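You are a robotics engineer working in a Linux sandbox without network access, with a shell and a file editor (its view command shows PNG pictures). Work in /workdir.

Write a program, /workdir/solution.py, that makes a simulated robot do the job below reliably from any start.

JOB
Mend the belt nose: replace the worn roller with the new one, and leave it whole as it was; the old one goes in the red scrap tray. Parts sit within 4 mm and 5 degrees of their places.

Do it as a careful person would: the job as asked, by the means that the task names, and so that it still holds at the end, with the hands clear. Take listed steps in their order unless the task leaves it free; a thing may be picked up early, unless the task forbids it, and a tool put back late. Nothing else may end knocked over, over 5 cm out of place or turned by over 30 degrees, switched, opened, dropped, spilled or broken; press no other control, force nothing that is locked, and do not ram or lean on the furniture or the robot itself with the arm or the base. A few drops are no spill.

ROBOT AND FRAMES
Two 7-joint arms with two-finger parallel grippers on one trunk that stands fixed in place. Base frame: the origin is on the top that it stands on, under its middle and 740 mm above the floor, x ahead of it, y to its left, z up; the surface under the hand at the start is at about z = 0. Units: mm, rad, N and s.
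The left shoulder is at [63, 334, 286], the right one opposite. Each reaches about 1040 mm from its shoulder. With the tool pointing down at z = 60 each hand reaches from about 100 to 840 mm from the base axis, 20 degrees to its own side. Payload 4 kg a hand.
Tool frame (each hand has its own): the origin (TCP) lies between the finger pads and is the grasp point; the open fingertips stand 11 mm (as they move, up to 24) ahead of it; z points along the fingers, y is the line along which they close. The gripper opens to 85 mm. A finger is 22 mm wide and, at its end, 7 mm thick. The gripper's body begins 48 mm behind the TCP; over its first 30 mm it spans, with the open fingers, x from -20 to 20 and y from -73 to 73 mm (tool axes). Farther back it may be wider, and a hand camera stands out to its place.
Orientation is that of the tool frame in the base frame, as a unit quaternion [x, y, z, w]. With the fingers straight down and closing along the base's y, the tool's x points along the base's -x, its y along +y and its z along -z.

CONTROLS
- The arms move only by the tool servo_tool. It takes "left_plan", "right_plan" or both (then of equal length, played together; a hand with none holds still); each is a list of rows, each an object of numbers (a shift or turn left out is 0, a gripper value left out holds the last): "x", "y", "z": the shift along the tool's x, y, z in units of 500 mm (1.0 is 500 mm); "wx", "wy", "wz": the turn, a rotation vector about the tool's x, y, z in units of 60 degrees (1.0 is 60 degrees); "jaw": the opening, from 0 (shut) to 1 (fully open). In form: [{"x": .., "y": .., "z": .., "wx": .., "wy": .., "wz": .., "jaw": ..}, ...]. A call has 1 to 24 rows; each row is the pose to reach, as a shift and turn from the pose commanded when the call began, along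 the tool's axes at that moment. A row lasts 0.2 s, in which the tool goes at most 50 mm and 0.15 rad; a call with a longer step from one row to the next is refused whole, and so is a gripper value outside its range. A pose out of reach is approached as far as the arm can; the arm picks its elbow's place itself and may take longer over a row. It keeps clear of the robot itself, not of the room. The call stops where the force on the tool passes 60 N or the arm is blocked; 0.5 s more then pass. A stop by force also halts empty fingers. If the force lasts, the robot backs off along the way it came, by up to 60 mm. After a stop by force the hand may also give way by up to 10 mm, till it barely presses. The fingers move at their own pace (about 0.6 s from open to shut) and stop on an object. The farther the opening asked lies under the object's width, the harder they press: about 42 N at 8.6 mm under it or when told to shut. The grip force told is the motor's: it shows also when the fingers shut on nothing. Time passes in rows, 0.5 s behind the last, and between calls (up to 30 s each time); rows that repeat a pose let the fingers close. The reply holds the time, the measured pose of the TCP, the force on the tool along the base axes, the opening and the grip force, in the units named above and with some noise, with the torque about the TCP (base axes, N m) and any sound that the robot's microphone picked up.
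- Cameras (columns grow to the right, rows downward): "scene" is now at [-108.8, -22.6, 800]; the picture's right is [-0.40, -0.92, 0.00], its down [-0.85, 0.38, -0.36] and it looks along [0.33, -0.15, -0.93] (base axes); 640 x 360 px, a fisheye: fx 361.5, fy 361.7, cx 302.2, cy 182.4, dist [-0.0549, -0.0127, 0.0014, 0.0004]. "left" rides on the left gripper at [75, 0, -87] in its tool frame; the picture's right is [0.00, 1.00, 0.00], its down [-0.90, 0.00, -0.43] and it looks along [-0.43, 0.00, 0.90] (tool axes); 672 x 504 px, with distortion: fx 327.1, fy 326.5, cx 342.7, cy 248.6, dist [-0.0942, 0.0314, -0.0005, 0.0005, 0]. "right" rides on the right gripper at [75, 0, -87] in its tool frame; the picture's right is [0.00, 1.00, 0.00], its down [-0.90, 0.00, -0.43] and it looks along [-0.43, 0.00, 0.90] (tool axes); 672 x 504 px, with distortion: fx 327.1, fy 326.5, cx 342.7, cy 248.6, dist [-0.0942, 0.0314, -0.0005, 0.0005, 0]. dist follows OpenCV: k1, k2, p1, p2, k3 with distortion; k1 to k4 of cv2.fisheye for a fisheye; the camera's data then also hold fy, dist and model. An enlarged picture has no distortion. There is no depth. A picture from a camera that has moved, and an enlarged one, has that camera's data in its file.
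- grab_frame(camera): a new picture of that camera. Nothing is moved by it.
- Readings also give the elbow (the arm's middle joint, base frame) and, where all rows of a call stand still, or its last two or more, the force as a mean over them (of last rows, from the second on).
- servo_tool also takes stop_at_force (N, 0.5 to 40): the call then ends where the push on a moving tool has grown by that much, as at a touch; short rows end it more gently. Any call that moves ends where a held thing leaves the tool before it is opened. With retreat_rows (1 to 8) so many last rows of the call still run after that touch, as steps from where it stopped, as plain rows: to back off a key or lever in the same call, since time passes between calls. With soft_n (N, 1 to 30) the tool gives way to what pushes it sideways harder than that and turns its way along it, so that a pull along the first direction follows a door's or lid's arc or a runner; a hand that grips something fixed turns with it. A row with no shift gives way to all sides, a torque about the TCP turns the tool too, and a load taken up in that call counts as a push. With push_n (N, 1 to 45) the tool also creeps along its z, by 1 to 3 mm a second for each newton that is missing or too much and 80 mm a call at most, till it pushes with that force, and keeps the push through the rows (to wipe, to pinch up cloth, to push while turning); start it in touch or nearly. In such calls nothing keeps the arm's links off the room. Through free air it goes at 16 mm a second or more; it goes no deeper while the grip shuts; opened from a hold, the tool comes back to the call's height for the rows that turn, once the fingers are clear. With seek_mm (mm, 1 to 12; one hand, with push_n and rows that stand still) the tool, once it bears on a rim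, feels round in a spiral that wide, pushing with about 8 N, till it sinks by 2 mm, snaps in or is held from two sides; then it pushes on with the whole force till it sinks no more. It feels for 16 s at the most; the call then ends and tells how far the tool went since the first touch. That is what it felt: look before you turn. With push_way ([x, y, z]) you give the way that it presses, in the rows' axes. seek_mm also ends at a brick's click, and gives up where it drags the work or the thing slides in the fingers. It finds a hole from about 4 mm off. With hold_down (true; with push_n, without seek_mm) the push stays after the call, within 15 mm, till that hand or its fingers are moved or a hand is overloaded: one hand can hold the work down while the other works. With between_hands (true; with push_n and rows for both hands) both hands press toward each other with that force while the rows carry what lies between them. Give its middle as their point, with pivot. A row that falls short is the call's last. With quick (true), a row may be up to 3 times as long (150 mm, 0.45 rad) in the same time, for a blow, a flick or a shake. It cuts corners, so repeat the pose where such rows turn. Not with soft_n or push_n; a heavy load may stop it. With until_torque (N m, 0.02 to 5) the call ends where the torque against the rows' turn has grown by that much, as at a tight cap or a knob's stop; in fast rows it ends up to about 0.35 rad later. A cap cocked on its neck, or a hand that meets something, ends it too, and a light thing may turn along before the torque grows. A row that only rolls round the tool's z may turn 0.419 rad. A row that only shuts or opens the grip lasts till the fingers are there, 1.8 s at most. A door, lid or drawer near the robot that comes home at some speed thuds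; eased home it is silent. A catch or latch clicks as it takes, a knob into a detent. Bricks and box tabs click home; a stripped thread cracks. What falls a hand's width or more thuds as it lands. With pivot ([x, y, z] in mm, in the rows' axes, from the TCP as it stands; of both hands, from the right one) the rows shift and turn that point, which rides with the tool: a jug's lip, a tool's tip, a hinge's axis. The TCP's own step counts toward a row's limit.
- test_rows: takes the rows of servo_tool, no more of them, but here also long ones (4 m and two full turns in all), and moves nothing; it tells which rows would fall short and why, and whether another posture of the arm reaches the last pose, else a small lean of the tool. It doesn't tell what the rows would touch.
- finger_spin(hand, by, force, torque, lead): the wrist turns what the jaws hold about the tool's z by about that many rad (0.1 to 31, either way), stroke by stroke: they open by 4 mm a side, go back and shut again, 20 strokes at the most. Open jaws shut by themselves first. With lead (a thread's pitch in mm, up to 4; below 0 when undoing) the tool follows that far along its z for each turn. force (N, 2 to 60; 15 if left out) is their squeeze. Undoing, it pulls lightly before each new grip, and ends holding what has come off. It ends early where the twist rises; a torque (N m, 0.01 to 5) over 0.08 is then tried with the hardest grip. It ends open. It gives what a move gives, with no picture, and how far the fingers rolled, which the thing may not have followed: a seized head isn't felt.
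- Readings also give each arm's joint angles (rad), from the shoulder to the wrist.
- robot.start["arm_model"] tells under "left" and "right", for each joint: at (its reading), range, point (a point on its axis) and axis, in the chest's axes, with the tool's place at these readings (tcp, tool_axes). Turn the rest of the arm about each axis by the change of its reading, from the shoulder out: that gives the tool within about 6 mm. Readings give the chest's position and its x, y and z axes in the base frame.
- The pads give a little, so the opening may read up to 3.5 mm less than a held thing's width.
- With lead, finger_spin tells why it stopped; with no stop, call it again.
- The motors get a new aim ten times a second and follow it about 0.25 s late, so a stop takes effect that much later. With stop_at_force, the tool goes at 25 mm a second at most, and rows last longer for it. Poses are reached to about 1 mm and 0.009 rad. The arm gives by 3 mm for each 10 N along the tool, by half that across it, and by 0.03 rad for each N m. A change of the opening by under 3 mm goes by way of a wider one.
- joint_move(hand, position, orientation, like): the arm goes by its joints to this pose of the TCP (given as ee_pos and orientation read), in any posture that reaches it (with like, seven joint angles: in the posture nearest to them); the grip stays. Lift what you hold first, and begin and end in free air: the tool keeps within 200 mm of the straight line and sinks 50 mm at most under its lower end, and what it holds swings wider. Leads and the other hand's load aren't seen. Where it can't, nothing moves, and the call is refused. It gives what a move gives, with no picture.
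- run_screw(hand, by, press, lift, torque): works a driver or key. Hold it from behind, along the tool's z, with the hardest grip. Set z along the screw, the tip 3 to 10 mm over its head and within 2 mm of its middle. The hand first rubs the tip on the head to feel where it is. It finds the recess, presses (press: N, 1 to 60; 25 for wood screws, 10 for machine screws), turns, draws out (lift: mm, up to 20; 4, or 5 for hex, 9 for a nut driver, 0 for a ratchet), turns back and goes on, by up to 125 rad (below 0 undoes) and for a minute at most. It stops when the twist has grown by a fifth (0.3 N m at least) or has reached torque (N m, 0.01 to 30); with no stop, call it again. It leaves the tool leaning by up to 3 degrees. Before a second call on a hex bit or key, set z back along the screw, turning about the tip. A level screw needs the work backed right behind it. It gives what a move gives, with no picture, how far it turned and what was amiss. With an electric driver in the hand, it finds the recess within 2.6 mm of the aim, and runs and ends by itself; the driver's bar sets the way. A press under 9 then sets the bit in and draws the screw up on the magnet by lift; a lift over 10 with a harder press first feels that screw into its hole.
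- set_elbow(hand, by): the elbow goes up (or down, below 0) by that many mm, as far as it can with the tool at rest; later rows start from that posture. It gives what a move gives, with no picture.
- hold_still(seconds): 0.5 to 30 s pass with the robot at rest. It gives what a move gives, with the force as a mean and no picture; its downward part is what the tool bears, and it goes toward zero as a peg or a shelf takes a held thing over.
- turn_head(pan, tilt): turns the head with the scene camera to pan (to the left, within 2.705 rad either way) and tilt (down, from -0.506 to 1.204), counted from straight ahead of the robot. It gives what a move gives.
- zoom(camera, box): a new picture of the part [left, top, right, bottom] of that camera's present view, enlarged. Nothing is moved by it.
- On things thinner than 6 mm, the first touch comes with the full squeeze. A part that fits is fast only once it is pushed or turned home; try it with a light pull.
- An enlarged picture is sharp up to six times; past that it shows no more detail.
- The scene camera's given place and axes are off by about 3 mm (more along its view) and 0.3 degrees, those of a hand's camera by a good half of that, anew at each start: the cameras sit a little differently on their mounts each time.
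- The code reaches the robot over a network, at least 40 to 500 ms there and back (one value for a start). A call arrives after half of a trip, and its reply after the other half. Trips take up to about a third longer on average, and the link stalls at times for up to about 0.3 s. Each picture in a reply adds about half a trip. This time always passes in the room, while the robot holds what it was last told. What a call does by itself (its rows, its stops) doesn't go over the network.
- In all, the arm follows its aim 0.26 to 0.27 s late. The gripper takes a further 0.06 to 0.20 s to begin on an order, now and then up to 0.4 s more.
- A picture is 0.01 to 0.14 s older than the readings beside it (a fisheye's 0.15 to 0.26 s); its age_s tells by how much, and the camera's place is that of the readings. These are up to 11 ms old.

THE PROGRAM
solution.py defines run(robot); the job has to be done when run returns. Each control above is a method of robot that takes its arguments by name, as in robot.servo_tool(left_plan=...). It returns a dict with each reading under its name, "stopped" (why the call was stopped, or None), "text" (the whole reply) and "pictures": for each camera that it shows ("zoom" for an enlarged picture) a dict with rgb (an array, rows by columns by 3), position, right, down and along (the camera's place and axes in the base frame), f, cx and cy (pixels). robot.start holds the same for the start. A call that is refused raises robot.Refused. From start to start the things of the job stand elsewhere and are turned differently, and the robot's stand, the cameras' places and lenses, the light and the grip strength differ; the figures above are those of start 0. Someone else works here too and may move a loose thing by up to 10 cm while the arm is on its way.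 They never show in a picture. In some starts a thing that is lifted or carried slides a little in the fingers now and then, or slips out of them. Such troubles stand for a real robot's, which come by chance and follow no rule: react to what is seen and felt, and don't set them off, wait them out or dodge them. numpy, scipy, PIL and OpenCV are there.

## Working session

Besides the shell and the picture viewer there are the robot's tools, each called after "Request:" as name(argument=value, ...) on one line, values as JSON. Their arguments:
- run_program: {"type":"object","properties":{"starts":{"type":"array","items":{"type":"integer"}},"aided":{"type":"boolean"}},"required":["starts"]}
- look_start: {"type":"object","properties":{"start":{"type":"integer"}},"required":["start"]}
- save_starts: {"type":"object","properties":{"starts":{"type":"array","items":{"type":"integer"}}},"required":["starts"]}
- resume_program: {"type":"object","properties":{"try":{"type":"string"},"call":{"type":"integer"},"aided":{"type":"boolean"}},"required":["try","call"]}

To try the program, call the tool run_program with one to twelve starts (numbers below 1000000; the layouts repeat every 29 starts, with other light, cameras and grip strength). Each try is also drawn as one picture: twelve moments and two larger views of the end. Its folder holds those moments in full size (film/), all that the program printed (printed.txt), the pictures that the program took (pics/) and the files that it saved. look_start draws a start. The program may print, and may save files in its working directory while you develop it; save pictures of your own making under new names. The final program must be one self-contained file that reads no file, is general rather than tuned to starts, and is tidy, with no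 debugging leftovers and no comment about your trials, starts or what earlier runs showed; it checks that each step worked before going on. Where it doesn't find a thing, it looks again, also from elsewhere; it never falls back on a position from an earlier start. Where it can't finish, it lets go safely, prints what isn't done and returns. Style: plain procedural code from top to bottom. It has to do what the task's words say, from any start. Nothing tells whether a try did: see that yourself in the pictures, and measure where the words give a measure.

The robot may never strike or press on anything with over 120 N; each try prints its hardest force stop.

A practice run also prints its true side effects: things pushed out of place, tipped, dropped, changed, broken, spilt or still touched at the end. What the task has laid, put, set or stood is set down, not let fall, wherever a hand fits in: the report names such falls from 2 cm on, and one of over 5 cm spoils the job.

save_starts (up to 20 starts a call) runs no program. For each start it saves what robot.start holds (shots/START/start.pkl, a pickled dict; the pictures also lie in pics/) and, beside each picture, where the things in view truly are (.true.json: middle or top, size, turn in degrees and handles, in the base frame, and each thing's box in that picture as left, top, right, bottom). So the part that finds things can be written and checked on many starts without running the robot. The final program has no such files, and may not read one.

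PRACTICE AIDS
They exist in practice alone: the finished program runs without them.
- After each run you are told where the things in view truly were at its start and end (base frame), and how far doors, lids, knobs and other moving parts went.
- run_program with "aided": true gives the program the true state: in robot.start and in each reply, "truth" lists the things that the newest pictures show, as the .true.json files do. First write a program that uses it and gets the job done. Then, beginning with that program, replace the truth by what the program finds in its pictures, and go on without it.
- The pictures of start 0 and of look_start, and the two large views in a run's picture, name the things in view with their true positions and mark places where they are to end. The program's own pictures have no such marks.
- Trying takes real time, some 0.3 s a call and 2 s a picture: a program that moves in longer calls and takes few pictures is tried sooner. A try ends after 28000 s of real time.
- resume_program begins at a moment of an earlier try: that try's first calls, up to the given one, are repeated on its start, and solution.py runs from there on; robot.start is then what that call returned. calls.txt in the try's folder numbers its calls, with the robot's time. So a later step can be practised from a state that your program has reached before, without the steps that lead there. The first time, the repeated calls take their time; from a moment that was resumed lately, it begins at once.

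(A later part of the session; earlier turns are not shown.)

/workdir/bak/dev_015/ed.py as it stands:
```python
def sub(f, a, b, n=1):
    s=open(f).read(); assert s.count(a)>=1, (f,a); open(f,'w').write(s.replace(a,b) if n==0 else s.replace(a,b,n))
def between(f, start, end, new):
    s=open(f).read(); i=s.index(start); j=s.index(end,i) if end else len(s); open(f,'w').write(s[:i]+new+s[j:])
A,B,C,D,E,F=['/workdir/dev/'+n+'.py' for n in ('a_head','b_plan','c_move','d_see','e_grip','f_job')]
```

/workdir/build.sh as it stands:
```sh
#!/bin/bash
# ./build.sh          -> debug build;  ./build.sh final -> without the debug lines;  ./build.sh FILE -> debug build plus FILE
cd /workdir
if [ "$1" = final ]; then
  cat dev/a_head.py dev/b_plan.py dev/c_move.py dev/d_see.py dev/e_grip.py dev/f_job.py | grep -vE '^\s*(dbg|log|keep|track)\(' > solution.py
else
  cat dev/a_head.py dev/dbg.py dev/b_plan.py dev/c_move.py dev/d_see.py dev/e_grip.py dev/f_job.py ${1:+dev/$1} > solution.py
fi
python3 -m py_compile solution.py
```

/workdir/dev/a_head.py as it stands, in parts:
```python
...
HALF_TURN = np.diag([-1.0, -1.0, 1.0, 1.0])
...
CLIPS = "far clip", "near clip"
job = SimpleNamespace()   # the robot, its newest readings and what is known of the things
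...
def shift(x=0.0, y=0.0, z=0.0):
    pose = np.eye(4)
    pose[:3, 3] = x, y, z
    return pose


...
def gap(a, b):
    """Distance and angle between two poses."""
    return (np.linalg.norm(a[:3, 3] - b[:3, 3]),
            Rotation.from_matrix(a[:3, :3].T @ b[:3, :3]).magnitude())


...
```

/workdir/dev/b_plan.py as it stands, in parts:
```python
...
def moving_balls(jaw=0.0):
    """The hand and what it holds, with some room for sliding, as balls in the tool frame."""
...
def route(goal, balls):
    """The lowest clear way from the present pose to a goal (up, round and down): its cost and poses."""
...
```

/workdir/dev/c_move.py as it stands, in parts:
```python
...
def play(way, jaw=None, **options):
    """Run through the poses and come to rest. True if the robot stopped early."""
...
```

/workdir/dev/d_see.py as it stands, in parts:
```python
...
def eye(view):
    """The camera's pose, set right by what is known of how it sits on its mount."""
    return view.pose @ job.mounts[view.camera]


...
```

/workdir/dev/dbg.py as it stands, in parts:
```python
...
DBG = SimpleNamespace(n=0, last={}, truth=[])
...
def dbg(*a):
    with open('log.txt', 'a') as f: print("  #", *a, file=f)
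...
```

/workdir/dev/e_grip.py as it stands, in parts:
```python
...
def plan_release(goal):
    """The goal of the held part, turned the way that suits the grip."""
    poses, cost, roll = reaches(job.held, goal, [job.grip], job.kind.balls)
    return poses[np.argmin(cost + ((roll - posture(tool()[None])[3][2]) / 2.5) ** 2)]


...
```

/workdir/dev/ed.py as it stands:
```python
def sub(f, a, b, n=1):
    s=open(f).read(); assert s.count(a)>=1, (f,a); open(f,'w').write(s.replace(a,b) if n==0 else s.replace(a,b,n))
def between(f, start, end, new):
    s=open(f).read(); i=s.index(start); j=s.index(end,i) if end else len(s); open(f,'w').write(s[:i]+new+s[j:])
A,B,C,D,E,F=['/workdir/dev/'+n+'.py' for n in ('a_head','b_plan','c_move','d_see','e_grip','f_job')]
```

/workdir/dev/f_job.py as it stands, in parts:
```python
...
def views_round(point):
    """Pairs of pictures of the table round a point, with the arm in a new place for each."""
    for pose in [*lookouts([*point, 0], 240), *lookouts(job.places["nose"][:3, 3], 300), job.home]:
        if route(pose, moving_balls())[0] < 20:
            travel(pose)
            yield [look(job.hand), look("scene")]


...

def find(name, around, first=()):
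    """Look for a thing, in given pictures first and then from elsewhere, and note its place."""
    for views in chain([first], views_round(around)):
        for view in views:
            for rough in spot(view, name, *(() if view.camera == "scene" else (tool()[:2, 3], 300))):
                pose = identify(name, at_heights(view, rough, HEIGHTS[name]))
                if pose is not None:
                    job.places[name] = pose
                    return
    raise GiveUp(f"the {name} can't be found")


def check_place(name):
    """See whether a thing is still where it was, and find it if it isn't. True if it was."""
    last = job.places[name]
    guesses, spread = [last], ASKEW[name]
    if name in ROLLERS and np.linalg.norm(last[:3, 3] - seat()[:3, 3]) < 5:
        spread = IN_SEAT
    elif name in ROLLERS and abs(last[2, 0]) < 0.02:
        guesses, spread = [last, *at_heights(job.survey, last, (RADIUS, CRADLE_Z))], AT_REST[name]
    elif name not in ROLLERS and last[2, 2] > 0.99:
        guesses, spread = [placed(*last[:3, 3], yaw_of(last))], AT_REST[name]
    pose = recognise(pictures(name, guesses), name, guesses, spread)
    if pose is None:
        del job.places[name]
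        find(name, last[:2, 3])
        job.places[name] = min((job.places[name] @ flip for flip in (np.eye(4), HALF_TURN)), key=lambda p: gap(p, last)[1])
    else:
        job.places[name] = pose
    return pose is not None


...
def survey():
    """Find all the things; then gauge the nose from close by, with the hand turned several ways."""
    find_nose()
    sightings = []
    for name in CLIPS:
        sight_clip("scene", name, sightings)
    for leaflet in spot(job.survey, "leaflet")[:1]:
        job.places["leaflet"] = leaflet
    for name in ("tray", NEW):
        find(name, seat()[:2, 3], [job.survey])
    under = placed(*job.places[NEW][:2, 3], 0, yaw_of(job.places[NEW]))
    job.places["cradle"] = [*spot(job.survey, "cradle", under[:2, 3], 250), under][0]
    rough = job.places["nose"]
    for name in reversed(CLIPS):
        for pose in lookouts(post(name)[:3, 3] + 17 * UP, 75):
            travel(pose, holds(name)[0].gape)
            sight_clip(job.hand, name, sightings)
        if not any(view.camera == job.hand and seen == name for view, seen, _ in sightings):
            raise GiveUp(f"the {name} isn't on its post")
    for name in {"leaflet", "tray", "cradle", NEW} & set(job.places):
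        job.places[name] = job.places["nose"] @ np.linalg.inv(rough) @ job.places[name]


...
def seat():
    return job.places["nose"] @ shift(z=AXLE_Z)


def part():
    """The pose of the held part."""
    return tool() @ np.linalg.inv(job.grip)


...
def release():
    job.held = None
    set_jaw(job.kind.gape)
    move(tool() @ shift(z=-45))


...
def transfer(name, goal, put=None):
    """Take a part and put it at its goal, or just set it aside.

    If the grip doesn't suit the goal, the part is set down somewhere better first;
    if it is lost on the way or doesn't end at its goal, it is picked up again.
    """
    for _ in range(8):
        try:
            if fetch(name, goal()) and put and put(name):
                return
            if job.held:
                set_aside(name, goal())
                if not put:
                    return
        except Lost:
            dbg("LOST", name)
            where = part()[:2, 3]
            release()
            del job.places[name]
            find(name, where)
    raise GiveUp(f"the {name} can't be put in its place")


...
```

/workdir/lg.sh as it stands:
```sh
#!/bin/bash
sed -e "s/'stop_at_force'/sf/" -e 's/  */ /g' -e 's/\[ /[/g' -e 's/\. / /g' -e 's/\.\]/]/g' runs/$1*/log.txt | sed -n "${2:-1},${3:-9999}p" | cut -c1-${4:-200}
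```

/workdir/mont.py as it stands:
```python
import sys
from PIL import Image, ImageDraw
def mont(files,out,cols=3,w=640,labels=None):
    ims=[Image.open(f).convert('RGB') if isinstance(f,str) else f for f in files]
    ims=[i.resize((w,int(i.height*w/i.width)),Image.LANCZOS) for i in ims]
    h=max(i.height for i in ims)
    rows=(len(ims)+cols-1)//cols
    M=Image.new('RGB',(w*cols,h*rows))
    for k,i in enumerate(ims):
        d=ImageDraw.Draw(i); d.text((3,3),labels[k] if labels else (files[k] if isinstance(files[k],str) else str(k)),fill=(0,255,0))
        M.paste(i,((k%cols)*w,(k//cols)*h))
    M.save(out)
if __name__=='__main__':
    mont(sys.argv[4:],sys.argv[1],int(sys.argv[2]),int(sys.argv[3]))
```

```bash
cd /workdir && ./lg.sh 016_start117 1 400 210 | grep -v '# route 0' | sed -n '/# 9 fit/,/grip near/p' | head -50; for s in 120 126; do echo; ./lg.sh 016_start$s 1 400 190 | grep -E 'grip|park|LOST|spot|tumbles|lowered' | tail -22; done
```

```text
 # 9 fit far clip sr d [0.1 0.2 -0 0 0 0.1] sup [89 97 94] fill 1.0 ERR [0.1 -0.3 -0 0 ] 
 # grip far clip direct 14.0 36 at [1.3 0 41.4] dir [-1 0 -10] lean 4.0 all [6.1 0.1 8.1 2.1 6.1 8.9 9.7 99 ] 0.09
t=49.2 [281.5 -399 95.2] e=1.4/0.004 F [0.7 0.2 0.4] w 36.3 0.0 {sf: 5} 
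t=50.4 [282.5 -400.7 95.5] e=0.6/0.007 F [0.5 0 -0.3] w 36.3 0.1 
t=51.6 [282 -400.1 95.4] e=0.0/0.000 F [0.1 2.4 0.2] w 13.9 34.0 {'jaw': 0} 
t=53.4 [282.5 -401.3 115.5] e=1.3/0.004 F [-0.4 -0.2 -0.4] w 13.9 34.6 {sf: 25} ['heard: pop'] [keep in hand [0.7 0.3 24.5] tilt 0]
 # park [361.5 -321.9 0 ] 60.0 1.14 1.34
t=57.6 [361.4 -320.3 86.3] e=1.0/0.005 F [0.3 -0.1 -1 ] w 13.9 34.1 
 # 10 fit far clip held sr d [-0.4 -1 -0.8 -0.1 1 -0 ] sup [91 82 88] fill 1.0 ERR [0.1 -0.6 -0.9 -0.1] 
t=60.6 [362.2 -320.2 53.3] e=1.4/0.008 F [0.7 0.2 0.6] w 13.9 33.8 {sf: 6} 
t=62.5 [361.3 -320.8 41.9] e=6.7/0.009 F [-1 -0.3 0.4] w 13.9 34.2 {sf: 3} TOUCH 
 # lowered [-0.2 0.1 -0.3 0.3 0 0.4] ['heard: pop']
t=64.5 [361.3 -320.8 41.9] e=0.0/0.000 F [-0.7 -1.2 -0.1] w 35.6 0.0 {'jaw': 36} [keep [361 -322 17] -30.0 0]
t=66.1 [362.5 -320 86.9] e=1.1/0.004 F [-0.2 -1.8 0 ] w 35.6 0.2 
 # 11 fit far clip sr d [-0 0.3 0.7 0 0 0.4] sup [90 93 93] fill 1.0 ERR [0.3 -0.2 0.7 0.4] 
 # grip near clip direct 14.0 36 at [7.8 0 43 ] dir [-4 0 -9] lean 24.0 all [6.5 0.4 8.5 2.4 6.8 10.3 10.8 99 ] 0.42

 # spot far clip
 # tumbles [array([372.7, -326.1, 14 ]), array([372.7, -326.3, 13.3])] 2 [183.7 183.7 182.3 180.5 180 179.9] [3.7 2.5 5.4 2.6 8 7 ]
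 # grip far clip direct 14.0 36 at [5.3 0 42.8] dir [-3 0 -10] lean 15.0 all [6 0.8 8 2.8 6 7.3 7.3 99 ] 0.78
 # grip far clip direct 14.0 36 at [5.3 0 42.8] dir [-3 0 -10] lean 16.0 all [6 0.8 8 2.8 6 7.6 7.5 99 ] 0.82
 # park [372.8 -327.3 0 ] -100.0 0.08 0.08
 # lowered [0.5 0.8 -0.3 -0 0.2 0.1] ['heard: pop']
 # grip near clip direct 14.0 36 at [7.8 0 43 ] dir [-4 0 -9] lean 24.0 all [6.5 0.4 8.5 2.4 6.8 10.1 10.8 99 ] 0.42
 # grip near clip direct 14.0 36 at [7.8 0 43 ] dir [-4 0 -9] lean 24.0 all [6.5 0.4 8.5 2.4 6.8 10.6 11.5 99 ] 0.42
 # park [174.2 -133.7 0 ] 40.0 1.13 1.33
 # lowered [-0 -0.5 -0.1 -0.3 0.2 0.2] ['heard: pop', 'heard: pop']
 # grip worn roller direct 36.0 54 at [1 0 15] dir [-1 0 -10] lean 24.0 all [7.5 2.8 9.5 3.5 16.1] 2.84
 # grip worn roller direct 36.0 54 at [1 0 15] dir [-1 0 -10] lean 24.0 all [7.5 2.8 9.5 3.5 16.1] 2.83
 # lowered [0.3 0.5 2 0.2 -0.1 0.2] ['heard: pop', 'heard: pop']
 # grip new roller direct 36.0 54 at [2.8 0 6.4] dir [-4 0 -9] lean 29.0 all [6.6 1.8 8.6 3.8 15.6] 1.77
 # grip new roller direct 36.0 54 at [-0.5 0 7 ] dir [1 0 -10] lean 9.0 all [6.6 1.9 8.6 3.9 15.6] 1.92
 # lowered [0.1 -0.7 -0.8 -0.1 0.1 -0.2] ['heard: pop', 'heard: pop']
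 # grip near clip direct 14.0 36 at [7.8 0 43 ] dir [-4 0 -9] lean 24.0 all [6.1 0.4 8.1 2.4 6.2 7.9 7.8 99 ] 0.42
 # grip near clip direct 14.0 36 at [7.8 0 43 ] dir [-4 0 -9] lean 24.0 all [6.1 0.4 8.1 2.4 6.2 7.9 7.8 99 ] 0.42
 # lowered [-0.5 -0.2 -0.8 0.1 -0.3 -0.1] ['heard: snap']
 # grip far clip direct 14.0 36 at [6.6 0 43 ] dir [-3 0 -9] lean 20.0 all [6.1 0.5 8.1 2.5 6 7.4 7.4 99 ] 0.54
 # grip far clip direct 14.0 36 at [6.6 0 43 ] dir [-3 0 -9] lean 20.0 all [6.1 0.5 8.1 2.5 6 7.5 7.5 99 ] 0.54
 # lowered [0.2 -0.1 -0.7 0.1 -0.1 -0 ] ['heard: snap']

 # spot new roller
 # spot cradle
 # grip far clip direct 14.0 36 at [1.3 0 41.4] dir [-1 0 -10] lean 4.0 all [6.1 0.1 8.1 2.1 6.1 8.8 9.4 99 ] 0.09
 # grip far clip direct 14.0 36 at [1.3 0 41.4] dir [-1 0 -10] lean 4.0 all [6.1 0.1 8.1 2.1 6.1 8.8 9.6 99 ] 0.09
 # park [359.5 -320.7 0 ] 60.0 1.14 1.34
 # lowered [0.5 -0.5 -0.5 0 -0 -0.1] ['heard: pop']
 # grip near clip direct 14.0 36 at [7.8 0 43 ] dir [-4 0 -9] lean 24.0 all [6.5 0.4 8.5 2.4 6.8 10.2 10.8 99 ] 0.42
 # grip near clip direct 14.0 36 at [7.8 0 43 ] dir [-4 0 -9] lean 24.0 all [6.5 0.4 8.5 2.4 6.8 10.9 12 99 ] 0.42
 # park [173 -134.1 0 ] -20.0 1.14 1.35
 # lowered [-0.5 -0.3 -0.1 -0.2 -0 0.2] ['heard: pop', 'heard: pop']
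 # grip worn roller direct 36.0 54 at [2.1 0 14.9] dir [-1 0 -10] lean 25.0 all [7.5 2.8 9.5 3.5 16.1] 2.84
 # grip worn roller direct 36.0 54 at [2.1 0 14.9] dir [-1 0 -10] lean 25.0 all [7.5 2.8 9.5 3.5 16.1] 2.84
 # lowered [-0.4 0.2 -1.3 0 0.5 -0 ] ['heard: pop', 'heard: pop']
 # grip new roller direct 36.0 54 at [-0.5 0 7 ] dir [1 0 -10] lean 9.0 all [6.6 2 8.6 4 15.6] 1.97
 # grip new roller direct 36.0 54 at [-0.8 0 11 ] dir [1 0 -10] lean 9.0 all [6.6 2.1 8.6 4.1 16.1] 2.12
 # lowered [0.4 -0.3 -1.1 0 -0 -0.3] ['heard: pop', 'heard: pop']
 # grip near clip direct 14.0 36 at [7.8 0 43 ] dir [-4 0 -9] lean 24.0 all [6.3 0.4 8.3 2.4 7.1 13.8 7.8 99 ] 0.42
 # grip near clip direct 14.0 36 at [7.8 0 43 ] dir [-4 0 -9] lean 24.0 all [6.3 0.4 8.3 2.4 7.1 13.5 7.8 99 ] 0.42
 # lowered [-0.7 -0.5 -1.3 -0.1 -0.1 -0.2] ['heard: snap']
 # grip far clip direct 14.0 36 at [1.3 0 41.4] dir [-1 0 -10] lean 4.0 all [6.1 0.1 8.1 2.1 6 7.7 7.6 99 ] 0.09
 # grip far clip direct 14.0 36 at [1.3 0 41.4] dir [-1 0 -10] lean 4.0 all [6.1 0.1 8.1 2.1 6 7.6 7.6 99 ] 0.09
 # lowered [0.1 -0 -0.9 -0 -0.1 0.2] ['heard: snap']
```

```bash
cd /workdir && cat > /tmp/e5.py <<'EOF'
exec(open('/workdir/dev/ed.py').read())
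sub(F,'''def find(name, around, first=()):
    """Look for a thing, in given pictures first and then from elsewhere, and note its place."""
    for views in chain([first], views_round(around)):
''','''def find(name, last, first=()):
    """Look for a thing, in given pictures first and then round its last pose and elsewhere, and note its place."""
    job.places.pop(name, None)
    for views in chain([first], views_round(last[:2, 3])):
''')
sub(F,'''                    job.places[name] = pose
                    return
''','''                    job.places[name] = min(pose, pose @ HALF_TURN, key=lambda way: gap(way, last)[1])
                    return
''')
sub(F,'''        del job.places[name]
        find(name, last[:2, 3])
        job.places[name] = min((job.places[name] @ flip for flip in (np.eye(4), HALF_TURN)), key=lambda p: gap(p, last)[1])
''','''        find(name, last)
''')
sub(F,'find(name, seat()[:2, 3], [job.survey])','find(name, seat(), [job.survey])')
sub(F,'''            where = part()[:2, 3]
            release()
            del job.places[name]
            find(name, where)
''','''            last = part()
            release()
            find(name, last)
''')
EOF
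python3 /tmp/e5.py; cat > dev/t_drop.py <<'EOF'


_bring = bring
RNG = np.random.default_rng()
DBG.drops = {}
ODDS = {WORN: 0.25, NEW: 0.25, CLIPS[0]: 0.3, CLIPS[1]: 0.3}


def bring(goal, above):
    if sum(DBG.drops.values()) < 3 and not DBG.drops.get(job.held) and RNG.uniform() < ODDS[job.held]:
        DBG.drops[job.held] = 1
        way = route(shift(z=above) @ plan_release(goal) @ job.grip, moving_balls())[1]
        k = int((len(way) - 2) * RNG.uniform(0, 1) ** 1.3)
        if k:
            play(way[:k])
        dbg('DROP', job.held, k, len(way), part()[:3, 3])
        play(way[k:k + 3], jaw=job.kind.width + 6)
        raise Lost
    return _bring(goal, above)
EOF
./build.sh t_drop.py
```

```text
(no output)
```

Request:
run_program(starts=[145,146,147,148,149,150,151,155,156,157,158,159], aided=true)

```text
start 145: the program ran to its end; ended at 268 s after 138 calls; force stops 0; side effects: none; picture: runs/017_start145/film.png
truly, at the start (base frame, mm): new roller middle [50.0, -178.0, 18.0], turned -124.0 degrees; keeper clip middle [94.0, -214.0, 71.0], turned -45.0 degrees; keeper clip middle [281.0, -401.0, 71.0], turned -45.0 degrees; worn roller middle [187.0, -308.0, 40.0], turned -45.0 degrees; red scrap tray top [393.0, -491.0, 4.0], turned -45.0 degrees; leaflet middle [318.0, -26.0, 133.0], turned -34.0 degrees; scrap tray middle [393.0, -491.0, 15.0], turned -45.0 degrees
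truly, at the end (base frame, mm): new roller middle [188.0, -308.0, 40.0], turned 135.0 degrees; keeper clip middle [94.0, -214.0, 71.0], turned -45.0 degrees; keeper clip middle [281.0, -401.0, 71.0], turned -45.0 degrees; worn roller middle [390.0, -485.0, 22.0], turned -135.0 degrees; red scrap tray top [393.0, -491.0, 4.0], turned -45.0 degrees; leaflet middle [318.0, -26.0, 133.0], turned -34.0 degrees; scrap tray middle [393.0, -491.0, 15.0], turned -45.0 degrees
The belt nose is mended and the worn roller is in the scrap tray.

start 146: the program ran to its end; ended at 270 s after 131 calls; force stops 0; side effects: none; picture: runs/017_start146/film.png
truly, at the start (base frame, mm): new roller middle [189.0, -156.0, 18.0], turned 155.0 degrees; keeper clip middle [94.0, -214.0, 71.0], turned -45.0 degrees; keeper clip middle [281.0, -401.0, 71.0], turned -45.0 degrees; worn roller middle [187.0, -308.0, 40.0], turned -45.0 degrees; red scrap tray top [393.0, -491.0, 4.0], turned -45.0 degrees; scrap tray middle [393.0, -491.0, 15.0], turned -45.0 degrees; leaflet middle [380.0, -68.0, 133.0], turned -45.0 degrees
truly, at the end (base frame, mm): new roller middle [189.0, -308.0, 40.0], turned 135.0 degrees; keeper clip middle [94.0, -214.0, 71.0], turned -45.0 degrees; keeper clip middle [281.0, -401.0, 71.0], turned -45.0 degrees; worn roller middle [391.0, -488.0, 22.0], turned -134.0 degrees; red scrap tray top [393.0, -491.0, 4.0], turned -45.0 degrees; scrap tray middle [393.0, -491.0, 15.0], turned -45.0 degrees; leaflet middle [380.0, -68.0, 133.0], turned -45.0 degrees
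The belt nose is mended and the worn roller is in the scrap tray.

start 147: the program ran to its end; ended at 399 s after 177 calls; force stops 0; side effects: none; picture: runs/017_start147/film.png
truly, at the start (base frame, mm): new roller middle [40.0, -202.0, 18.0], turned -127.0 degrees; keeper clip middle [94.0, -214.0, 71.0], turned -45.0 degrees; keeper clip middle [281.0, -401.0, 71.0], turned -45.0 degrees; worn roller middle [187.0, -308.0, 40.0], turned -45.0 degrees; red scrap tray top [392.0, -491.0, 4.0], turned -45.0 degrees; scrap tray middle [392.0, -491.0, 15.0], turned -45.0 degrees; leaflet middle [357.0, -126.0, 133.0], turned -46.0 degrees
truly, at the end (base frame, mm): new roller middle [187.0, -307.0, 40.0], turned 135.0 degrees; keeper clip middle [94.0, -214.0, 71.0], turned -45.0 degrees; keeper clip middle [540.0, -542.0, 10.0], turned 90.0 degrees; worn roller middle [389.0, -486.0, 22.0], turned -135.0 degrees; red scrap tray top [392.0, -491.0, 4.0], turned -45.0 degrees; scrap tray middle [392.0, -491.0, 15.0], turned -45.0 degrees; leaflet middle [357.0, -126.0, 133.0], turned -46.0 degrees
Stopped: there is no clear way for the hand. Not done: put the clips back on.

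start 148: the program ran to its end; ended at 608 s after 271 calls; force stops 0; side effects: none; picture: runs/017_start148/film.png
truly, at the start (base frame, mm): new roller middle [9.0, -188.0, 18.0], turned 43.0 degrees; keeper clip middle [94.0, -214.0, 71.0], turned -45.0 degrees; keeper clip middle [281.0, -401.0, 71.0], turned -45.0 degrees; worn roller middle [187.0, -308.0, 40.0], turned -45.0 degrees; red scrap tray top [393.0, -491.0, 4.0], turned -45.0 degrees; scrap tray middle [393.0, -491.0, 15.0], turned -45.0 degrees; leaflet middle [286.0, -38.0, 133.0], turned -44.0 degrees
truly, at the end (base frame, mm): new roller middle [189.0, -308.0, 40.0], turned -45.0 degrees; keeper clip middle [94.0, -214.0, 71.0], turned -45.0 degrees; keeper clip middle [281.0, -401.0, 71.0], turned -45.0 degrees; worn roller middle [395.0, -491.0, 22.0], turned -135.0 degrees; red scrap tray top [394.0, -493.0, 4.0], turned -46.0 degrees; scrap tray middle [394.0, -493.0, 15.0], turned -46.0 degrees; leaflet middle [287.0, -37.0, 133.0], turned -44.0 degrees
The belt nose is mended and the worn roller is in the scrap tray.

start 149: the program ran to its end; ended at 143 s after 70 calls; force stops 0; side effects: none; picture: runs/017_start149/film.png
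truly, at the start (base frame, mm): new roller middle [18.0, -110.0, 30.0], turned 45.0 degrees; keeper clip middle [94.0, -214.0, 71.0], turned -45.0 degrees; keeper clip middle [281.0, -401.0, 71.0], turned -45.0 degrees; worn roller middle [187.0, -308.0, 40.0], turned -45.0 degrees; red scrap tray top [392.0, -491.0, 4.0], turned -45.0 degrees; leaflet middle [428.0, -66.0, 133.0], turned -50.0 degrees; scrap tray middle [392.0, -491.0, 15.0], turned -45.0 degrees
truly, at the end (base frame, mm): new roller middle [18.0, -110.0, 30.0], turned 45.0 degrees; keeper clip middle [-35.0, 183.0, 10.0], turned 10.0 degrees; keeper clip middle [362.0, -322.0, 17.0], turned -30.0 degrees; worn roller middle [187.0, -308.0, 40.0], turned -45.0 degrees; red scrap tray top [392.0, -491.0, 4.0], turned -45.0 degrees; leaflet middle [428.0, -66.0, 133.0], turned -50.0 degrees; sample tube middle [-388.0, 412.0, 8.0], turned -133.0 degrees
Stopped: there is no clear way for the hand. Not done: put the worn roller in the tray; fit the new roller; put the clips back on.

start 150: the program ran to its end; ended at 206 s after 94 calls; force stops 0; side effects: none; picture: runs/017_start150/film.png
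truly, at the start (base frame, mm): new roller middle [37.0, -91.0, 30.0], turned -135.0 degrees; keeper clip middle [94.0, -214.0, 71.0], turned -45.0 degrees; keeper clip middle [281.0, -401.0, 71.0], turned -45.0 degrees; worn roller middle [187.0, -308.0, 40.0], turned -45.0 degrees; red scrap tray top [393.0, -491.0, 4.0], turned -45.0 degrees; leaflet middle [460.0, -106.0, 133.0], turned -40.0 degrees; scrap tray middle [393.0, -491.0, 15.0], turned -45.0 degrees
truly, at the end (base frame, mm): new roller middle [37.0, -91.0, 30.0], turned -135.0 degrees; keeper clip middle [94.0, -214.0, 71.0], turned -45.0 degrees; keeper clip middle [352.0, -418.0, 10.0], turned 133.0 degrees; worn roller middle [187.0, -308.0, 40.0], turned -45.0 degrees; red scrap tray top [393.0, -492.0, 4.0], turned -45.0 degrees; leaflet middle [460.0, -106.0, 133.0], turned -40.0 degrees; scrap tray middle [393.0, -492.0, 15.0], turned -45.0 degrees
Stopped: the far clip can't be picked up. Not done: take the clips off; put the worn roller in the tray; fit the new roller; put the clips back on.

start 151: the program ran to its end; ended at 408 s after 188 calls; force stops 0; side effects: none; picture: runs/017_start151/film.png
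truly, at the start (base frame, mm): new roller middle [66.0, -167.0, 18.0], turned -146.0 degrees; keeper clip middle [94.0, -214.0, 71.0], turned -45.0 degrees; keeper clip middle [281.0, -401.0, 71.0], turned -45.0 degrees; worn roller middle [187.0, -308.0, 40.0], turned -45.0 degrees; red scrap tray top [393.0, -491.0, 4.0], turned -45.0 degrees; leaflet middle [428.0, -96.0, 133.0], turned -41.0 degrees; scrap tray middle [393.0, -491.0, 15.0], turned -45.0 degrees
truly, at the end (base frame, mm): new roller middle [187.0, -308.0, 40.0], turned 135.0 degrees; keeper clip middle [94.0, -214.0, 71.0], turned -45.0 degrees; keeper clip middle [281.0, -401.0, 71.0], turned -45.0 degrees; worn roller middle [390.0, -486.0, 22.0], turned -135.0 degrees; red scrap tray top [393.0, -491.0, 4.0], turned -45.0 degrees; leaflet middle [428.0, -96.0, 133.0], turned -41.0 degrees; scrap tray middle [393.0, -491.0, 15.0], turned -45.0 degrees
The belt nose is mended and the worn roller is in the scrap tray.

start 155: the program ran to its end; ended at 278 s after 118 calls; force stops 0; side effects: none; picture: runs/017_start155/film.png
truly, at the start (base frame, mm): new roller middle [18.0, -110.0, 30.0], turned 45.0 degrees; keeper clip middle [94.0, -214.0, 71.0], turned -45.0 degrees; keeper clip middle [281.0, -401.0, 71.0], turned -45.0 degrees; worn roller middle [187.0, -308.0, 40.0], turned -45.0 degrees; red scrap tray top [392.0, -491.0, 4.0], turned -45.0 degrees; leaflet middle [357.0, -55.0, 133.0], turned -38.0 degrees; scrap tray middle [392.0, -491.0, 15.0], turned -45.0 degrees
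truly, at the end (base frame, mm): new roller middle [18.0, -110.0, 30.0], turned 45.0 degrees; keeper clip middle [192.0, -92.0, 10.0], turned -146.0 degrees; keeper clip middle [360.0, -321.0, 17.0], turned -30.0 degrees; worn roller middle [187.0, -308.0, 40.0], turned -45.0 degrees; red scrap tray top [392.0, -491.0, 4.0], turned -45.0 degrees; leaflet middle [357.0, -55.0, 133.0], turned -38.0 degrees; scrap tray middle [392.0, -491.0, 15.0], turned -45.0 degrees
Stopped: the near clip can't be picked up. Not done: take the clips off; put the worn roller in the tray; fit the new roller; put the clips back on.

start 156: the program ran to its end; ended at 202 s after 80 calls; force stops 0; side effects: none; picture: runs/017_start156/film.png
truly, at the start (base frame, mm): new roller middle [385.0, 477.0, 30.0], turned -45.0 degrees; keeper clip middle [281.0, 401.0, 71.0], turned -135.0 degrees; keeper clip middle [94.0, 214.0, 71.0], turned -135.0 degrees; worn roller middle [187.0, 308.0, 40.0], turned -135.0 degrees; red scrap tray top [253.0, 225.0, 4.0], turned 133.0 degrees; leaflet middle [492.0, 141.0, 133.0], turned -123.0 degrees; scrap tray middle [253.0, 225.0, 15.0], turned 133.0 degrees
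truly, at the end (base frame, mm): new roller middle [385.0, 477.0, 30.0], turned -45.0 degrees; keeper clip middle [-140.0, 98.0, 10.0], turned 179.0 degrees; worn roller middle [187.0, 308.0, 40.0], turned -135.0 degrees; red scrap tray top [253.0, 225.0, 4.0], turned 133.0 degrees; leaflet middle [492.0, 141.0, 133.0], turned -123.0 degrees; scrap tray middle [253.0, 225.0, 15.0], turned 133.0 degrees
Stopped: there is no clear way for the hand. Not done: take the clips off; put the worn roller in the tray; fit the new roller; put the clips back on.

start 157: the program ran to its end; ended at 341 s after 145 calls; force stops 0; side effects: none; picture: runs/017_start157/film.png
truly, at the start (base frame, mm): new roller middle [18.0, -110.0, 30.0], turned 45.0 degrees; keeper clip middle [94.0, -214.0, 71.0], turned -45.0 degrees; keeper clip middle [281.0, -401.0, 71.0], turned -45.0 degrees; worn roller middle [187.0, -308.0, 40.0], turned -45.0 degrees; red scrap tray top [392.0, -491.0, 4.0], turned -45.0 degrees; leaflet middle [488.0, -110.0, 133.0], turned -42.0 degrees; scrap tray middle [392.0, -491.0, 15.0], turned -45.0 degrees
truly, at the end (base frame, mm): new roller middle [187.0, -308.0, 40.0], turned -45.0 degrees; keeper clip middle [94.0, -214.0, 71.0], turned -45.0 degrees; keeper clip middle [281.0, -401.0, 71.0], turned -45.0 degrees; worn roller middle [394.0, -490.0, 22.0], turned -135.0 degrees; red scrap tray top [392.0, -491.0, 4.0], turned -45.0 degrees; leaflet middle [488.0, -110.0, 133.0], turned -42.0 degrees; scrap tray middle [392.0, -491.0, 15.0], turned -45.0 degrees
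The belt nose is mended and the worn roller is in the scrap tray.

start 158: the program ran to its end; ended at 357 s after 138 calls; force stops 0; side effects: none; picture: runs/017_start158/film.png
truly, at the start (base frame, mm): new roller middle [18.0, -110.0, 30.0], turned 45.0 degrees; keeper clip middle [94.0, -214.0, 71.0], turned -45.0 degrees; keeper clip middle [281.0, -401.0, 71.0], turned -45.0 degrees; worn roller middle [187.0, -308.0, 40.0], turned -45.0 degrees; red scrap tray top [393.0, -491.0, 4.0], turned -45.0 degrees; leaflet middle [477.0, -112.0, 133.0], turned -39.0 degrees; scrap tray middle [393.0, -491.0, 15.0], turned -45.0 degrees
truly, at the end (base frame, mm): new roller middle [187.0, -307.0, 40.0], turned -45.0 degrees; keeper clip middle [226.0, 169.0, 10.0], turned 168.0 degrees; keeper clip middle [361.0, -321.0, 17.0], turned -30.0 degrees; worn roller middle [390.0, -485.0, 22.0], turned -135.0 degrees; red scrap tray top [393.0, -491.0, 4.0], turned -45.0 degrees; leaflet middle [477.0, -112.0, 133.0], turned -39.0 degrees; scrap tray middle [393.0, -491.0, 15.0], turned -45.0 degrees
Stopped: there is no clear way for the hand. Not done: put the clips back on.

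start 159: the program ran to its end; ended at 290 s after 132 calls; force stops 0; side effects: none; picture: runs/017_start159/film.png
truly, at the start (base frame, mm): new roller middle [18.0, -110.0, 30.0], turned 45.0 degrees; keeper clip middle [94.0, -214.0, 71.0], turned -45.0 degrees; keeper clip middle [281.0, -401.0, 71.0], turned -45.0 degrees; worn roller middle [187.0, -308.0, 40.0], turned -45.0 degrees; red scrap tray top [393.0, -491.0, 4.0], turned -45.0 degrees; leaflet middle [388.0, -52.0, 133.0], turned -35.0 degrees; scrap tray middle [393.0, -491.0, 15.0], turned -45.0 degrees
truly, at the end (base frame, mm): new roller middle [187.0, -307.0, 40.0], turned -45.0 degrees; keeper clip middle [94.0, -214.0, 71.0], turned -45.0 degrees; keeper clip middle [281.0, -401.0, 71.0], turned -45.0 degrees; worn roller middle [391.0, -488.0, 22.0], turned -135.0 degrees; red scrap tray top [393.0, -491.0, 4.0], turned -45.0 degrees; leaflet middle [388.0, -52.0, 133.0], turned -35.0 degrees; scrap tray middle [393.0, -491.0, 15.0], turned -45.0 degrees
The belt nose is mended and the worn roller is in the scrap tray.
```

```bash
cd /workdir; cat > ev.sh <<'EOF'
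#!/bin/bash
# ev.sh RUN: planning-level events from the first trouble on
./lg.sh $1 1 999 400 | sed -n '/DROP\|LOST/,$p' | grep -vE '# route [0-2]\.|# spot|# peak' | sed -e 's/ all \[[^]]*\]//' -e 's/array//g' -e 's/ERR \[[^]]*\]//' -e 's/ F \[[^]]*\] w / w/' | grep -E '#|TOUCH|stopped|\[(keep|worn|new|scra|leaf)|e=[1-9][0-9]' | sed -n "${2:-1},${3:-999}p" | cut -c1-${4:-165}
EOF
chmod +x ev.sh; for s in 147 149 156 158; do echo == $s; ./ev.sh 017_start$s | tail -19; done
```

```text
== 147
 # grip near clip direct 14.0 36 at [7.8 0 43 ] dir [-4 0 -9] lean 24.0 0.42
 # route 37.5 43
 # 32 fit near clip sr d [0.1 0 0.1 0 0 0 ] sup [88 79 90] fill 1.0  
 # grip near clip direct 14.0 36 at [7.8 0 43 ] dir [-4 0 -9] lean 24.0 0.42
t=338.6 [-108.4 -225.8 88.3] e=1.2/0.000 w14.1 29.0 {sf: 25} [keep in hand [2.6 0.2 26.5] tilt 0]
 # DROP near clip 12 23 [16 -231.8 94.4]
t=344.1 [41.1 -224 138.3] e=0.2/0.002 w19.9 0.1 [keep [23 -215 17] -10.0 0]
 # LOST near clip
 # tumbles [([23.1, -215.5, 14 ]), ([23 , -215.5, 11.1])] 2 [162.8 160.7 158.6 157.4 156 155.5] [2.2 2.3 7.1 6.1 6 2.4]
 # 33 fit near clip sr d [0.2 0.3 -1.1 1.6 -0.4 0.9] sup [85 89 85] fill 1.0  
 # grip near clip direct 14.0 36 at [9 0 43] dir [-5 0 -9] lean 30.0 0.49
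 # 34 fit near clip sr d [-0.4 -0.4 -1.3 0 0 -0.1] sup [66 76 78] fill 0.93  
 # grip near clip direct 14.0 36 at [9 0 43] dir [-5 0 -9] lean 28.0 0.49
 # 35 fit near clip held sr d [-0.9 -0.5 -0.7 0.2 -1.3 0.3] sup [79 76 82] fill 1.0  
t=382.4 [101.1 -207 96 ] e=5.6/0.010 w14.0 29.0 {sf: 16} ['heard: snap'] TOUCH 
 # lowered [-0.6 -0.4 -1.6 -0 -0.4 -0.2] ['heard: snap']
 # 36 fit near clip sr d [-0.1 -0.5 -0.6 0 0 -0.2] sup [79 77 85] fill 0.94  
 # grip far clip DETOUR 30.0 42 at [0 21 40.3] dir [-0 -7 -7] lean 58.0 10.12
 # route 53.47 43
== 149
 # tumbles [([248.4, -141.8, 14 ]), ([249.2, -142 , 12.4])] 2 [153.6 152.1 152 150.6 149.9 148.1] [95.2 99.3 100.4 91.7 103.4 94.9]
 # 13 fit near clip sr d [1.7 -1.9 -1.2 6.7 3.9 -8.3] sup [86 89 86] fill 1.0  
 # grip near clip DETOUR 49.0 61 at [-0 -15.4 3.7] dir [0 10 2] lean 9.0 16.91
 # 14 fit near clip sr d [0.7 -0.9 0 -1.8 0.6 11.5] sup [79 71 76] fill 0.87  
 # grip near clip DETOUR 49.0 61 at [-0 -15.4 3.7] dir [0 10 2] lean 3.0 17.4
t=120.3 [256.4 -138.1 73.7] e=0.8/0.000 w49.6 28.9 {sf: 25} [keep in hand [-10.3 -0.2 18.4] tilt 102]
 # route 511.21 38
 # park [283.1 245 13 ] 100.0 13.48 524.69
 # park [-16.9 185 13 ] 100.0 14.13 14.33
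t=133.7 [-24.3 183.7 70.9] e=1.8/0.004 w49.6 28.9 [keep in hand [-10.5 -0.2 18.1] tilt 98] [samp [-388 412 8] -133.0 98]
 # 15 fit near clip held sr d [-0.8 0.9 0 0.5 -0.1 -0.3] sup [49 88 83] fill 0.8  
 # 16 fit near clip held sr d [-1.2 0.9 0 0.4 0.4 -0.9] sup [60 88 85] fill 0.8  
t=138.9 [-24.4 185.2 28.5] e=7.3/0.006 w49.6 28.8 {sf: 3} TOUCH 
 # lowered [0.2 -0.4 0.3 -0.3 -0.1 -0.2] ['heard: pop', 'heard: pop']
t=140.9 [-24.6 185.3 28.6] e=0.0/0.000 w60.6 0.0 {'jaw': 61} [keep [-35 183 10] 10.0 102]
 # 17 fit near clip sr d [0.9 -1.2 1.6 -3.3 2.1 -1.9] sup [75 71 76] fill 0.84  
 # grip worn roller direct 36.0 54 at [1 0 15] dir [-1 0 -10] lean 24.0 2.81
 # route 128.74 29
 # route 3355.84 44
== 156
 # park [-382 121.8 13 ] 20.0 16.41 223.68
 # route 590.43 81
 # park [-182 -118.2 13 ] 80.0 16.52 606.95
 # route 11.43 49
t=158.3 [-150.2 64 55.7] e=152.6/1.391 w49.2 20.0 [keep in hand [3.4 0.2 33 ] tilt 117]
t=161.3 [-155.5 103 17 ] e=306.1/2.121 w73.7 6.9 stopped in row 13 (left hand): the arm was blocked (upper arm on the robot's body); the commanded pose is now the me
 # LOST near clip
t=163.8 [-157 103.7 20 ] e=0.0/0.000 w70.8 12.1 {'jaw': 61} [keep [-137 97 14] -124.0 98]
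t=165.1 [-169.1 112 39.3] e=20.8/0.012 w60.2 0.0 stopped in row 4 (left hand): the held thing left the tool; the commanded pose is now the measured one [keep [-140 9
 # tumbles [([-143.1, 98.5, 14 ]), ([-143.1, 98.6, 8.7])] 2 [216.9 215.2 215.1 215 214.8 214.1] [75.5 74.2 65.4 122.2 106.4 114.3]
 # 15 fit near clip sl d [1.2 -1.8 -1 7.9 -1.3 -2.3] sup [64 76 88] fill 1.0  
 # grip near clip DETOUR 30.0 42 at [-0 -9.5 42.3] dir [0 4 -9] lean 59.0 15.81
 # route 10.0 44
t=196.5 [-118.1 118.9 132.3] e=95.4/2.018 w42.3 0.2 
 # route 10.0 21
t=199.7 [-116.6 116.1 129.1] e=91.4/1.913 w42.3 0.0 
 # route 10.0 20
t=202.3 [-113.7 112.9 123.3] e=84.5/1.751 w42.3 0.1 
 # route 61.37 43
== 158
 # grip new roller direct 36.0 54 at [-0.4 0 3 ] dir [1 0 -10] lean 9.0 1.11
t=279.0 [10 -116.4 79.5] e=0.4/0.004 w35.4 36.2 {sf: 25} [new in hand [-10.7 0.6 3 ] tilt 0]
 # route 7.9 24
t=286.3 [186.6 -284.3 103.4] e=1.8/0.004 w35.4 36.6 [new in hand [-11 -0.4 2.3] tilt 18]
 # DROP new roller 21 24 [185.6 -285 100.7]
t=288.2 [188.8 -307 98.4] e=1.0/0.003 w41.3 0.0 [new in hand [-7.6 22.4 53.4] tilt 75]
 # LOST new roller
t=289.6 [188.9 -307 98.3] e=0.0/0.000 w53.7 0.0 {'jaw': 54} [new [188 -308 40] -45.0 75]
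 # 25 fit new roller sr d [27.2 -4.3 24.1 0 -0.1 -1.2] sup [69 81 73] fill 0.98  
 # grip new roller direct 36.0 54 at [1.2 0 2.7] dir [-4 0 -9] lean 27.0 0.97
 # 26 fit new roller sr d [-0 -0.3 -2.1 -0 -0.9 -0 ] sup [54 82 67] fill 0.93  
 # grip new roller direct 36.0 54 at [1.2 0 2.7] dir [-4 0 -9] lean 28.0 0.94
t=328.4 [188.2 -307.3 87.7] e=0.6/0.000 w35.6 36.9 {sf: 25} [new in hand [1.5 0.1 2.4] tilt 75]
 # 27 fit new roller held sr d [2 0.3 -1.9 0 -1.2 -0.3] sup [74 88 88] fill 0.82  
t=341.5 [186.5 -306 42.9] e=5.3/0.003 w35.6 36.7 {sf: 10} TOUCH 
 # lowered [-0.6 -0 -1.7 0 0.1 -0.2] ['heard: pop', 'heard: pop']
 # 28 fit new roller sr d [0 0.1 -1.5 0 -0.2 -0.1] sup [53 83 73] fill 0.93  
 # grip near clip DETOUR 49.0 61 at [0 14.4 0.6] dir [-0 -9 4] lean 12.0 16.05
 # route 1058.77 29
```

```bash
cd /workdir && for s in 150 155; do echo == $s; ./ev.sh 017_start$s | head -42; done; echo == 156; ./ev.sh 017_start156 | head -14; python3 mont.py /tmp/m1.png 1 1100 runs/017_start149/film.png
```

```text
== 150
 # DROP far clip 1 8 [298.3 -400.2 74.7]
t=60.4 [336 -369.1 104.3] e=1.2/0.006 w19.8 0.1 [keep [352 -418 10] 133.0 102]
 # LOST far clip
 # tumbles [([353.5, -418.6, 14 ]), ([353.4, -417.8, 16.1])] 2 [204.8 203.4 201.2 199.5 197.9 197.8] [103.7 99.8 107.9 112 96.1 116.2]
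 # 10 fit far clip sr d [-0.6 5.6 0.7 8.8 1.3 16 ] sup [87 71 75] fill 1.0  
 # grip far clip DETOUR 49.0 61 at [-0 -14.4 0.6] dir [0 9 4] lean 21.0 16.04
 # 11 fit far clip sr d [0.7 -0 0.6 -7.3 2.5 -1.9] sup [30 19 26] fill 0.87  
 # tumbles [([353.4, -419.2, 14 ]), ([353.5, -418.7, 16.2])] 2 [206.4 204.6 203.9 202.6 201.7 201.7] [98.2 93 104.7 101.5 89.9 108.4]
 # 12 fit far clip sr d [1.2 -1.6 0.3 -2.4 -0.2 -5.1] sup [79 85 90] fill 1.0  
 # grip far clip DETOUR 49.0 61 at [-0 -15.4 3.7] dir [0 10 2] lean 6.0 16.0
 # 13 fit far clip sr d [0.9 -1.2 0.5 -7.7 2.4 -0.5] sup [72 45 44] fill 0.87  
 # tumbles [([353.3, -419.2, 14 ]), ([353.4, -418.7, 16.3])] 2 [207 205.1 203.6 202.9 202.8 200.9] [99.3 93.5 106.8 96.4 102.4 89.7]
 # 14 fit far clip sr d [0.9 -4.3 -0 -5.1 0.4 -3.3] sup [81 84 90] fill 1.0  
 # grip far clip DETOUR 49.0 61 at [-0 -15.4 3.7] dir [0 10 2] lean 8.0 16.0
 # 15 fit far clip sr d [0.8 1.2 -1 -2.6 2.2 -1.8] sup [56 32 28] fill 0.81  
 # tumbles [([353.5, -419.2, 14 ]), ([353.6, -418.7, 16.1])] 2 [206.5 206.3 203.2 202.8 202.3 201.4] [100.7 92 106.1 88.2 95.2 84.2]
 # 16 fit far clip sr d [0.9 -4.1 0.6 -5.6 -0.2 -4.3] sup [79 83 90] fill 1.0  
 # grip far clip DETOUR 49.0 61 at [-0 -15.4 3.7] dir [0 10 2] lean 7.0 16.0
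 # 17 fit far clip sr d [0.5 -1.1 0.5 -8.5 2.4 -0.9] sup [75 50 49] fill 0.84  
 # tumbles [([353.5, -419.1, 14 ]), ([353.5, -418.7, 16.3])] 2 [207.1 205 204.9 202.8 202.6 201 ] [99.3 93.5 105.2 88.3 96.4 103.2]
 # 18 fit far clip sr d [0.9 -4.4 0 -4.7 0.4 -3.7] sup [80 84 89] fill 1.0  
 # grip far clip DETOUR 49.0 61 at [-0 -15.4 3.7] dir [0 10 2] lean 7.0 16.0
 # 19 fit far clip sr d [1.2 1.4 -0.8 -2.2 -1.8 2.6] sup [59 32 28] fill 0.78  
 # tumbles [([353.3, -419.3, 14 ]), ([353.4, -418.8, 16.3])] 2 [206.1 205.5 204.2 203.5 203.2 201.1] [102.2 93.5 97.5 106.8 97.1 89.7]
 # 20 fit far clip sr d [1.2 -3.5 0.1 -8.4 -1.6 5.6] sup [73 80 93] fill 1.0  
 # grip far clip DETOUR 49.0 61 at [-0 -15.4 3.7] dir [0 10 2] lean 8.0 16.0
 # 21 fit far clip sr d [1.2 1.2 -1.1 -3.2 1.1 -0.2] sup [56 38 33] fill 0.84  
 # tumbles [([353.4, -419.3, 14 ]), ([353.5, -418.8, 16.1])] 2 [206.5 206.3 205.7 205.5 202.9 202.9] [97.3 104.6 91.5 101.2 104.7 85.4]
 # 22 fit far clip sr d [0.9 -2.9 0.8 -3 1.1 -2.5] sup [74 82 90] fill 1.0  
 # grip far clip DETOUR 49.0 61 at [-0 -15.4 3.7] dir [0 10 2] lean 8.0 16.0
 # 23 fit far clip sr d [0.9 -1.2 0.5 -9.1 2.2 -0.9] sup [72 42 41] fill 0.87  
 # tumbles [([353.5, -419 , 14 ]), ([353.6, -418.5, 16.2])] 2 [206.3 205.9 204.8 204.1 204 203.8] [102.2 91.5 99 107.4 88 95.3]
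 # 24 fit far clip sr d [1.2 -3.3 -0.1 -7.1 -1.3 5.4] sup [80 84 88] fill 0.97  
== 155
 # DROP near clip 5 18 [111.5 -170.5 68.1]
t=107.9 [136.7 -161.9 104.8] e=0.3/0.004 w19.6 0.0 [keep [174 -75 10] -151.0 102]
 # LOST near clip
 # tumbles [([174.8, -76.1, 14 ]), ([177 , -75.4, 7.6])] 2 [202.9 202.8 201.6 198.4 198.4 198.1] [98.8 89.8 94.1 122.4 88.3 104 ]
 # 13 fit near clip sr d [-0.1 -5.4 -0.1 -4.4 1.2 0.1] sup [55 83 86] fill 1.0  
 # grip near clip DETOUR 30.0 42 at [0 28.3 28.3] dir [-0 -10 -0] lean 6.0 27.78
 # 14 fit near clip sr d [-2.3 2.4 -1.5 -3.2 0.3 0 ] sup [57 68 57] fill 0.89  
 # tumbles [([175.3, -74.9, 14 ]), ([175.8, -75.2, 11.3])] 2 [199.6 198.3 198 197.9 195.7 194.6] [112.8 102.6 86.5 91.7 97.7 116.3]
 # 15 fit near clip sr d [1.4 -6.9 0.7 -20.5 -1.5 0.8] sup [84 80 87] fill 1.0  
 # grip near clip DETOUR 30.0 42 at [0 28.3 28.3] dir [-0 -10 -0] lean 5.0 24.15
 # 16 fit near clip sr d [-1.4 -1.8 0 2.2 -1.1 4.6] sup [50 91 94] fill 0.8  
 # grip near clip DETOUR 30.0 42 at [0 28.3 28.3] dir [-0 -10 -0] lean 7.0 19.85
t=156.1 [159.9 -80.9 41.9] e=5.7/0.004 w41.5 0.1 {sf: 5} TOUCH 
 # grip near clip DETOUR 30.0 42 at [0 28.3 28.3] dir [-0 -10 -0] lean 7.0 27.85
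 # 17 fit near clip sr d [0.6 0.8 0.6 -0.2 -1 0.2] sup [67 91 89] fill 1.0  
 # grip near clip DETOUR 30.0 42 at [0 28.3 28.3] dir [-0 -10 -0] lean 7.0 26.71
t=173.6 [160 -80.8 42.3] e=5.1/0.002 w41.6 0.2 {sf: 5} TOUCH 
 # grip near clip DETOUR 30.0 42 at [0 28.3 28.3] dir [-0 -10 -0] lean 7.0 34.71
 # 18 fit near clip sr d [-0.4 0.2 -0.5 0.3 2.3 -2.7] sup [70 94 95] fill 0.89  
 # grip near clip DETOUR 30.0 42 at [0 28.3 28.3] dir [-0 -10 -0] lean 7.0 36.75
t=190.4 [162 -81.6 41.8] e=4.6/0.009 w41.6 0.3 {sf: 5} TOUCH 
 # grip near clip DETOUR 30.0 42 at [0 23.3 28.3] dir [-0 -10 -0] lean 7.0 44.4
 # 19 fit near clip sr d [0.1 -0.1 -0.1 0.1 -1.5 2 ] sup [72 91 90] fill 0.84  
 # grip near clip DETOUR 30.0 42 at [0 28.3 28.3] dir [-0 -10 -0] lean 7.0 42.11
t=212.8 [161.1 -80.8 38.1] e=0.0/0.000 w0.3 32.0 {'jaw': 0} [keep [187 -84 10] -147.0 102]
t=214.8 [161 -81 38.1] e=0.0/0.000 w41.8 0.1 {'jaw': 42} [keep [192 -92 10] -146.0 102]
 # grip near clip DETOUR 30.0 42 at [0 23.3 28.3] dir [-0 -10 -0] lean 7.0 49.76
 # 20 fit near clip sr d [3.5 -0.1 -4.3 -4.9 1.8 3.5] sup [16 39 35] fill 0.5  
 # tumbles [([193 , -91.6, 14 ]), ([192.6, -91.3, 15.5])] 2 [194.4 193.3 190.8 188.6 187.7 187.4] [93.8 100 108.2 111.5 98.1 104.3]
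 # 21 fit near clip sr d [1.5 -2.5 -0.3 0.1 1.3 0.4] sup [71 76 81] fill 1.0  
 # grip near clip DETOUR 34.0 46 at [17.3 19.3 17 ] dir [-7 -7 0] lean 46.0 52.37
 # 22 fit near clip sr d [-0.1 -0.2 -0.4 7.4 -1.3 3.3] sup [75 78 51] fill 0.94  
 # tumbles [([193.3, -91.6, 14 ]), ([193.3, -91.6, 13.7])] 2 [197.6 197.1 196 195.8 191.9 191.8] [98.6 107.3 95.5 103.5 101.7 89.4]
 # 23 fit near clip sr d [1.1 -1.8 0.3 -0.4 1.1 2.1] sup [81 87 91] fill 1.0  
== 156
 # DROP near clip 2 8 [94.2 179.8 73.4]
t=90.0 [54 154.9 99.4] e=0.9/0.006 w19.8 0.1 [keep [-55 67 10] 113.0 102]
 # LOST near clip
 # tumbles [([-54.8, 70.9, 14 ]), ([-56.3, 70.2, 9.8])] 2 [198.7 198.5 197.1 195.8 194.9 194.3] [109.5 105.5 102.2 104.9 113.1 106.3]
 # 13 fit near clip sl d [0.4 -2.3 -0.3 -2.4 -0.1 -1.4] sup [67 73 74] fill 1.0  
 # grip near clip DETOUR 49.0 61 at [-0 -7.3 -15.6] dir [0 3 10] lean 55.0 36.77
 # route 17.58 71
t=117.2 [-69.4 100.8 120.7] e=76.6/2.013 w60.8 0.0 
t=118.0 [-69.5 100.7 120.8] e=76.7/2.015 w60.8 0.1 
 # route 6.24 21
 # 14 fit near clip sl d [-0.8 -2.4 0.7 2.3 -0.5 2.5] sup [84 96 98] fill 0.97  
 # grip near clip DETOUR 49.0 61 at [-0 -7.3 -15.6] dir [0 3 10] lean 57.0 29.62
t=134.1 [-67.1 94 53.3] e=17.1/0.007 w49.2 19.5 {sf: 25} [keep in hand [4 -0.8 32.6] tilt 101]
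 # route 975.13 67
```

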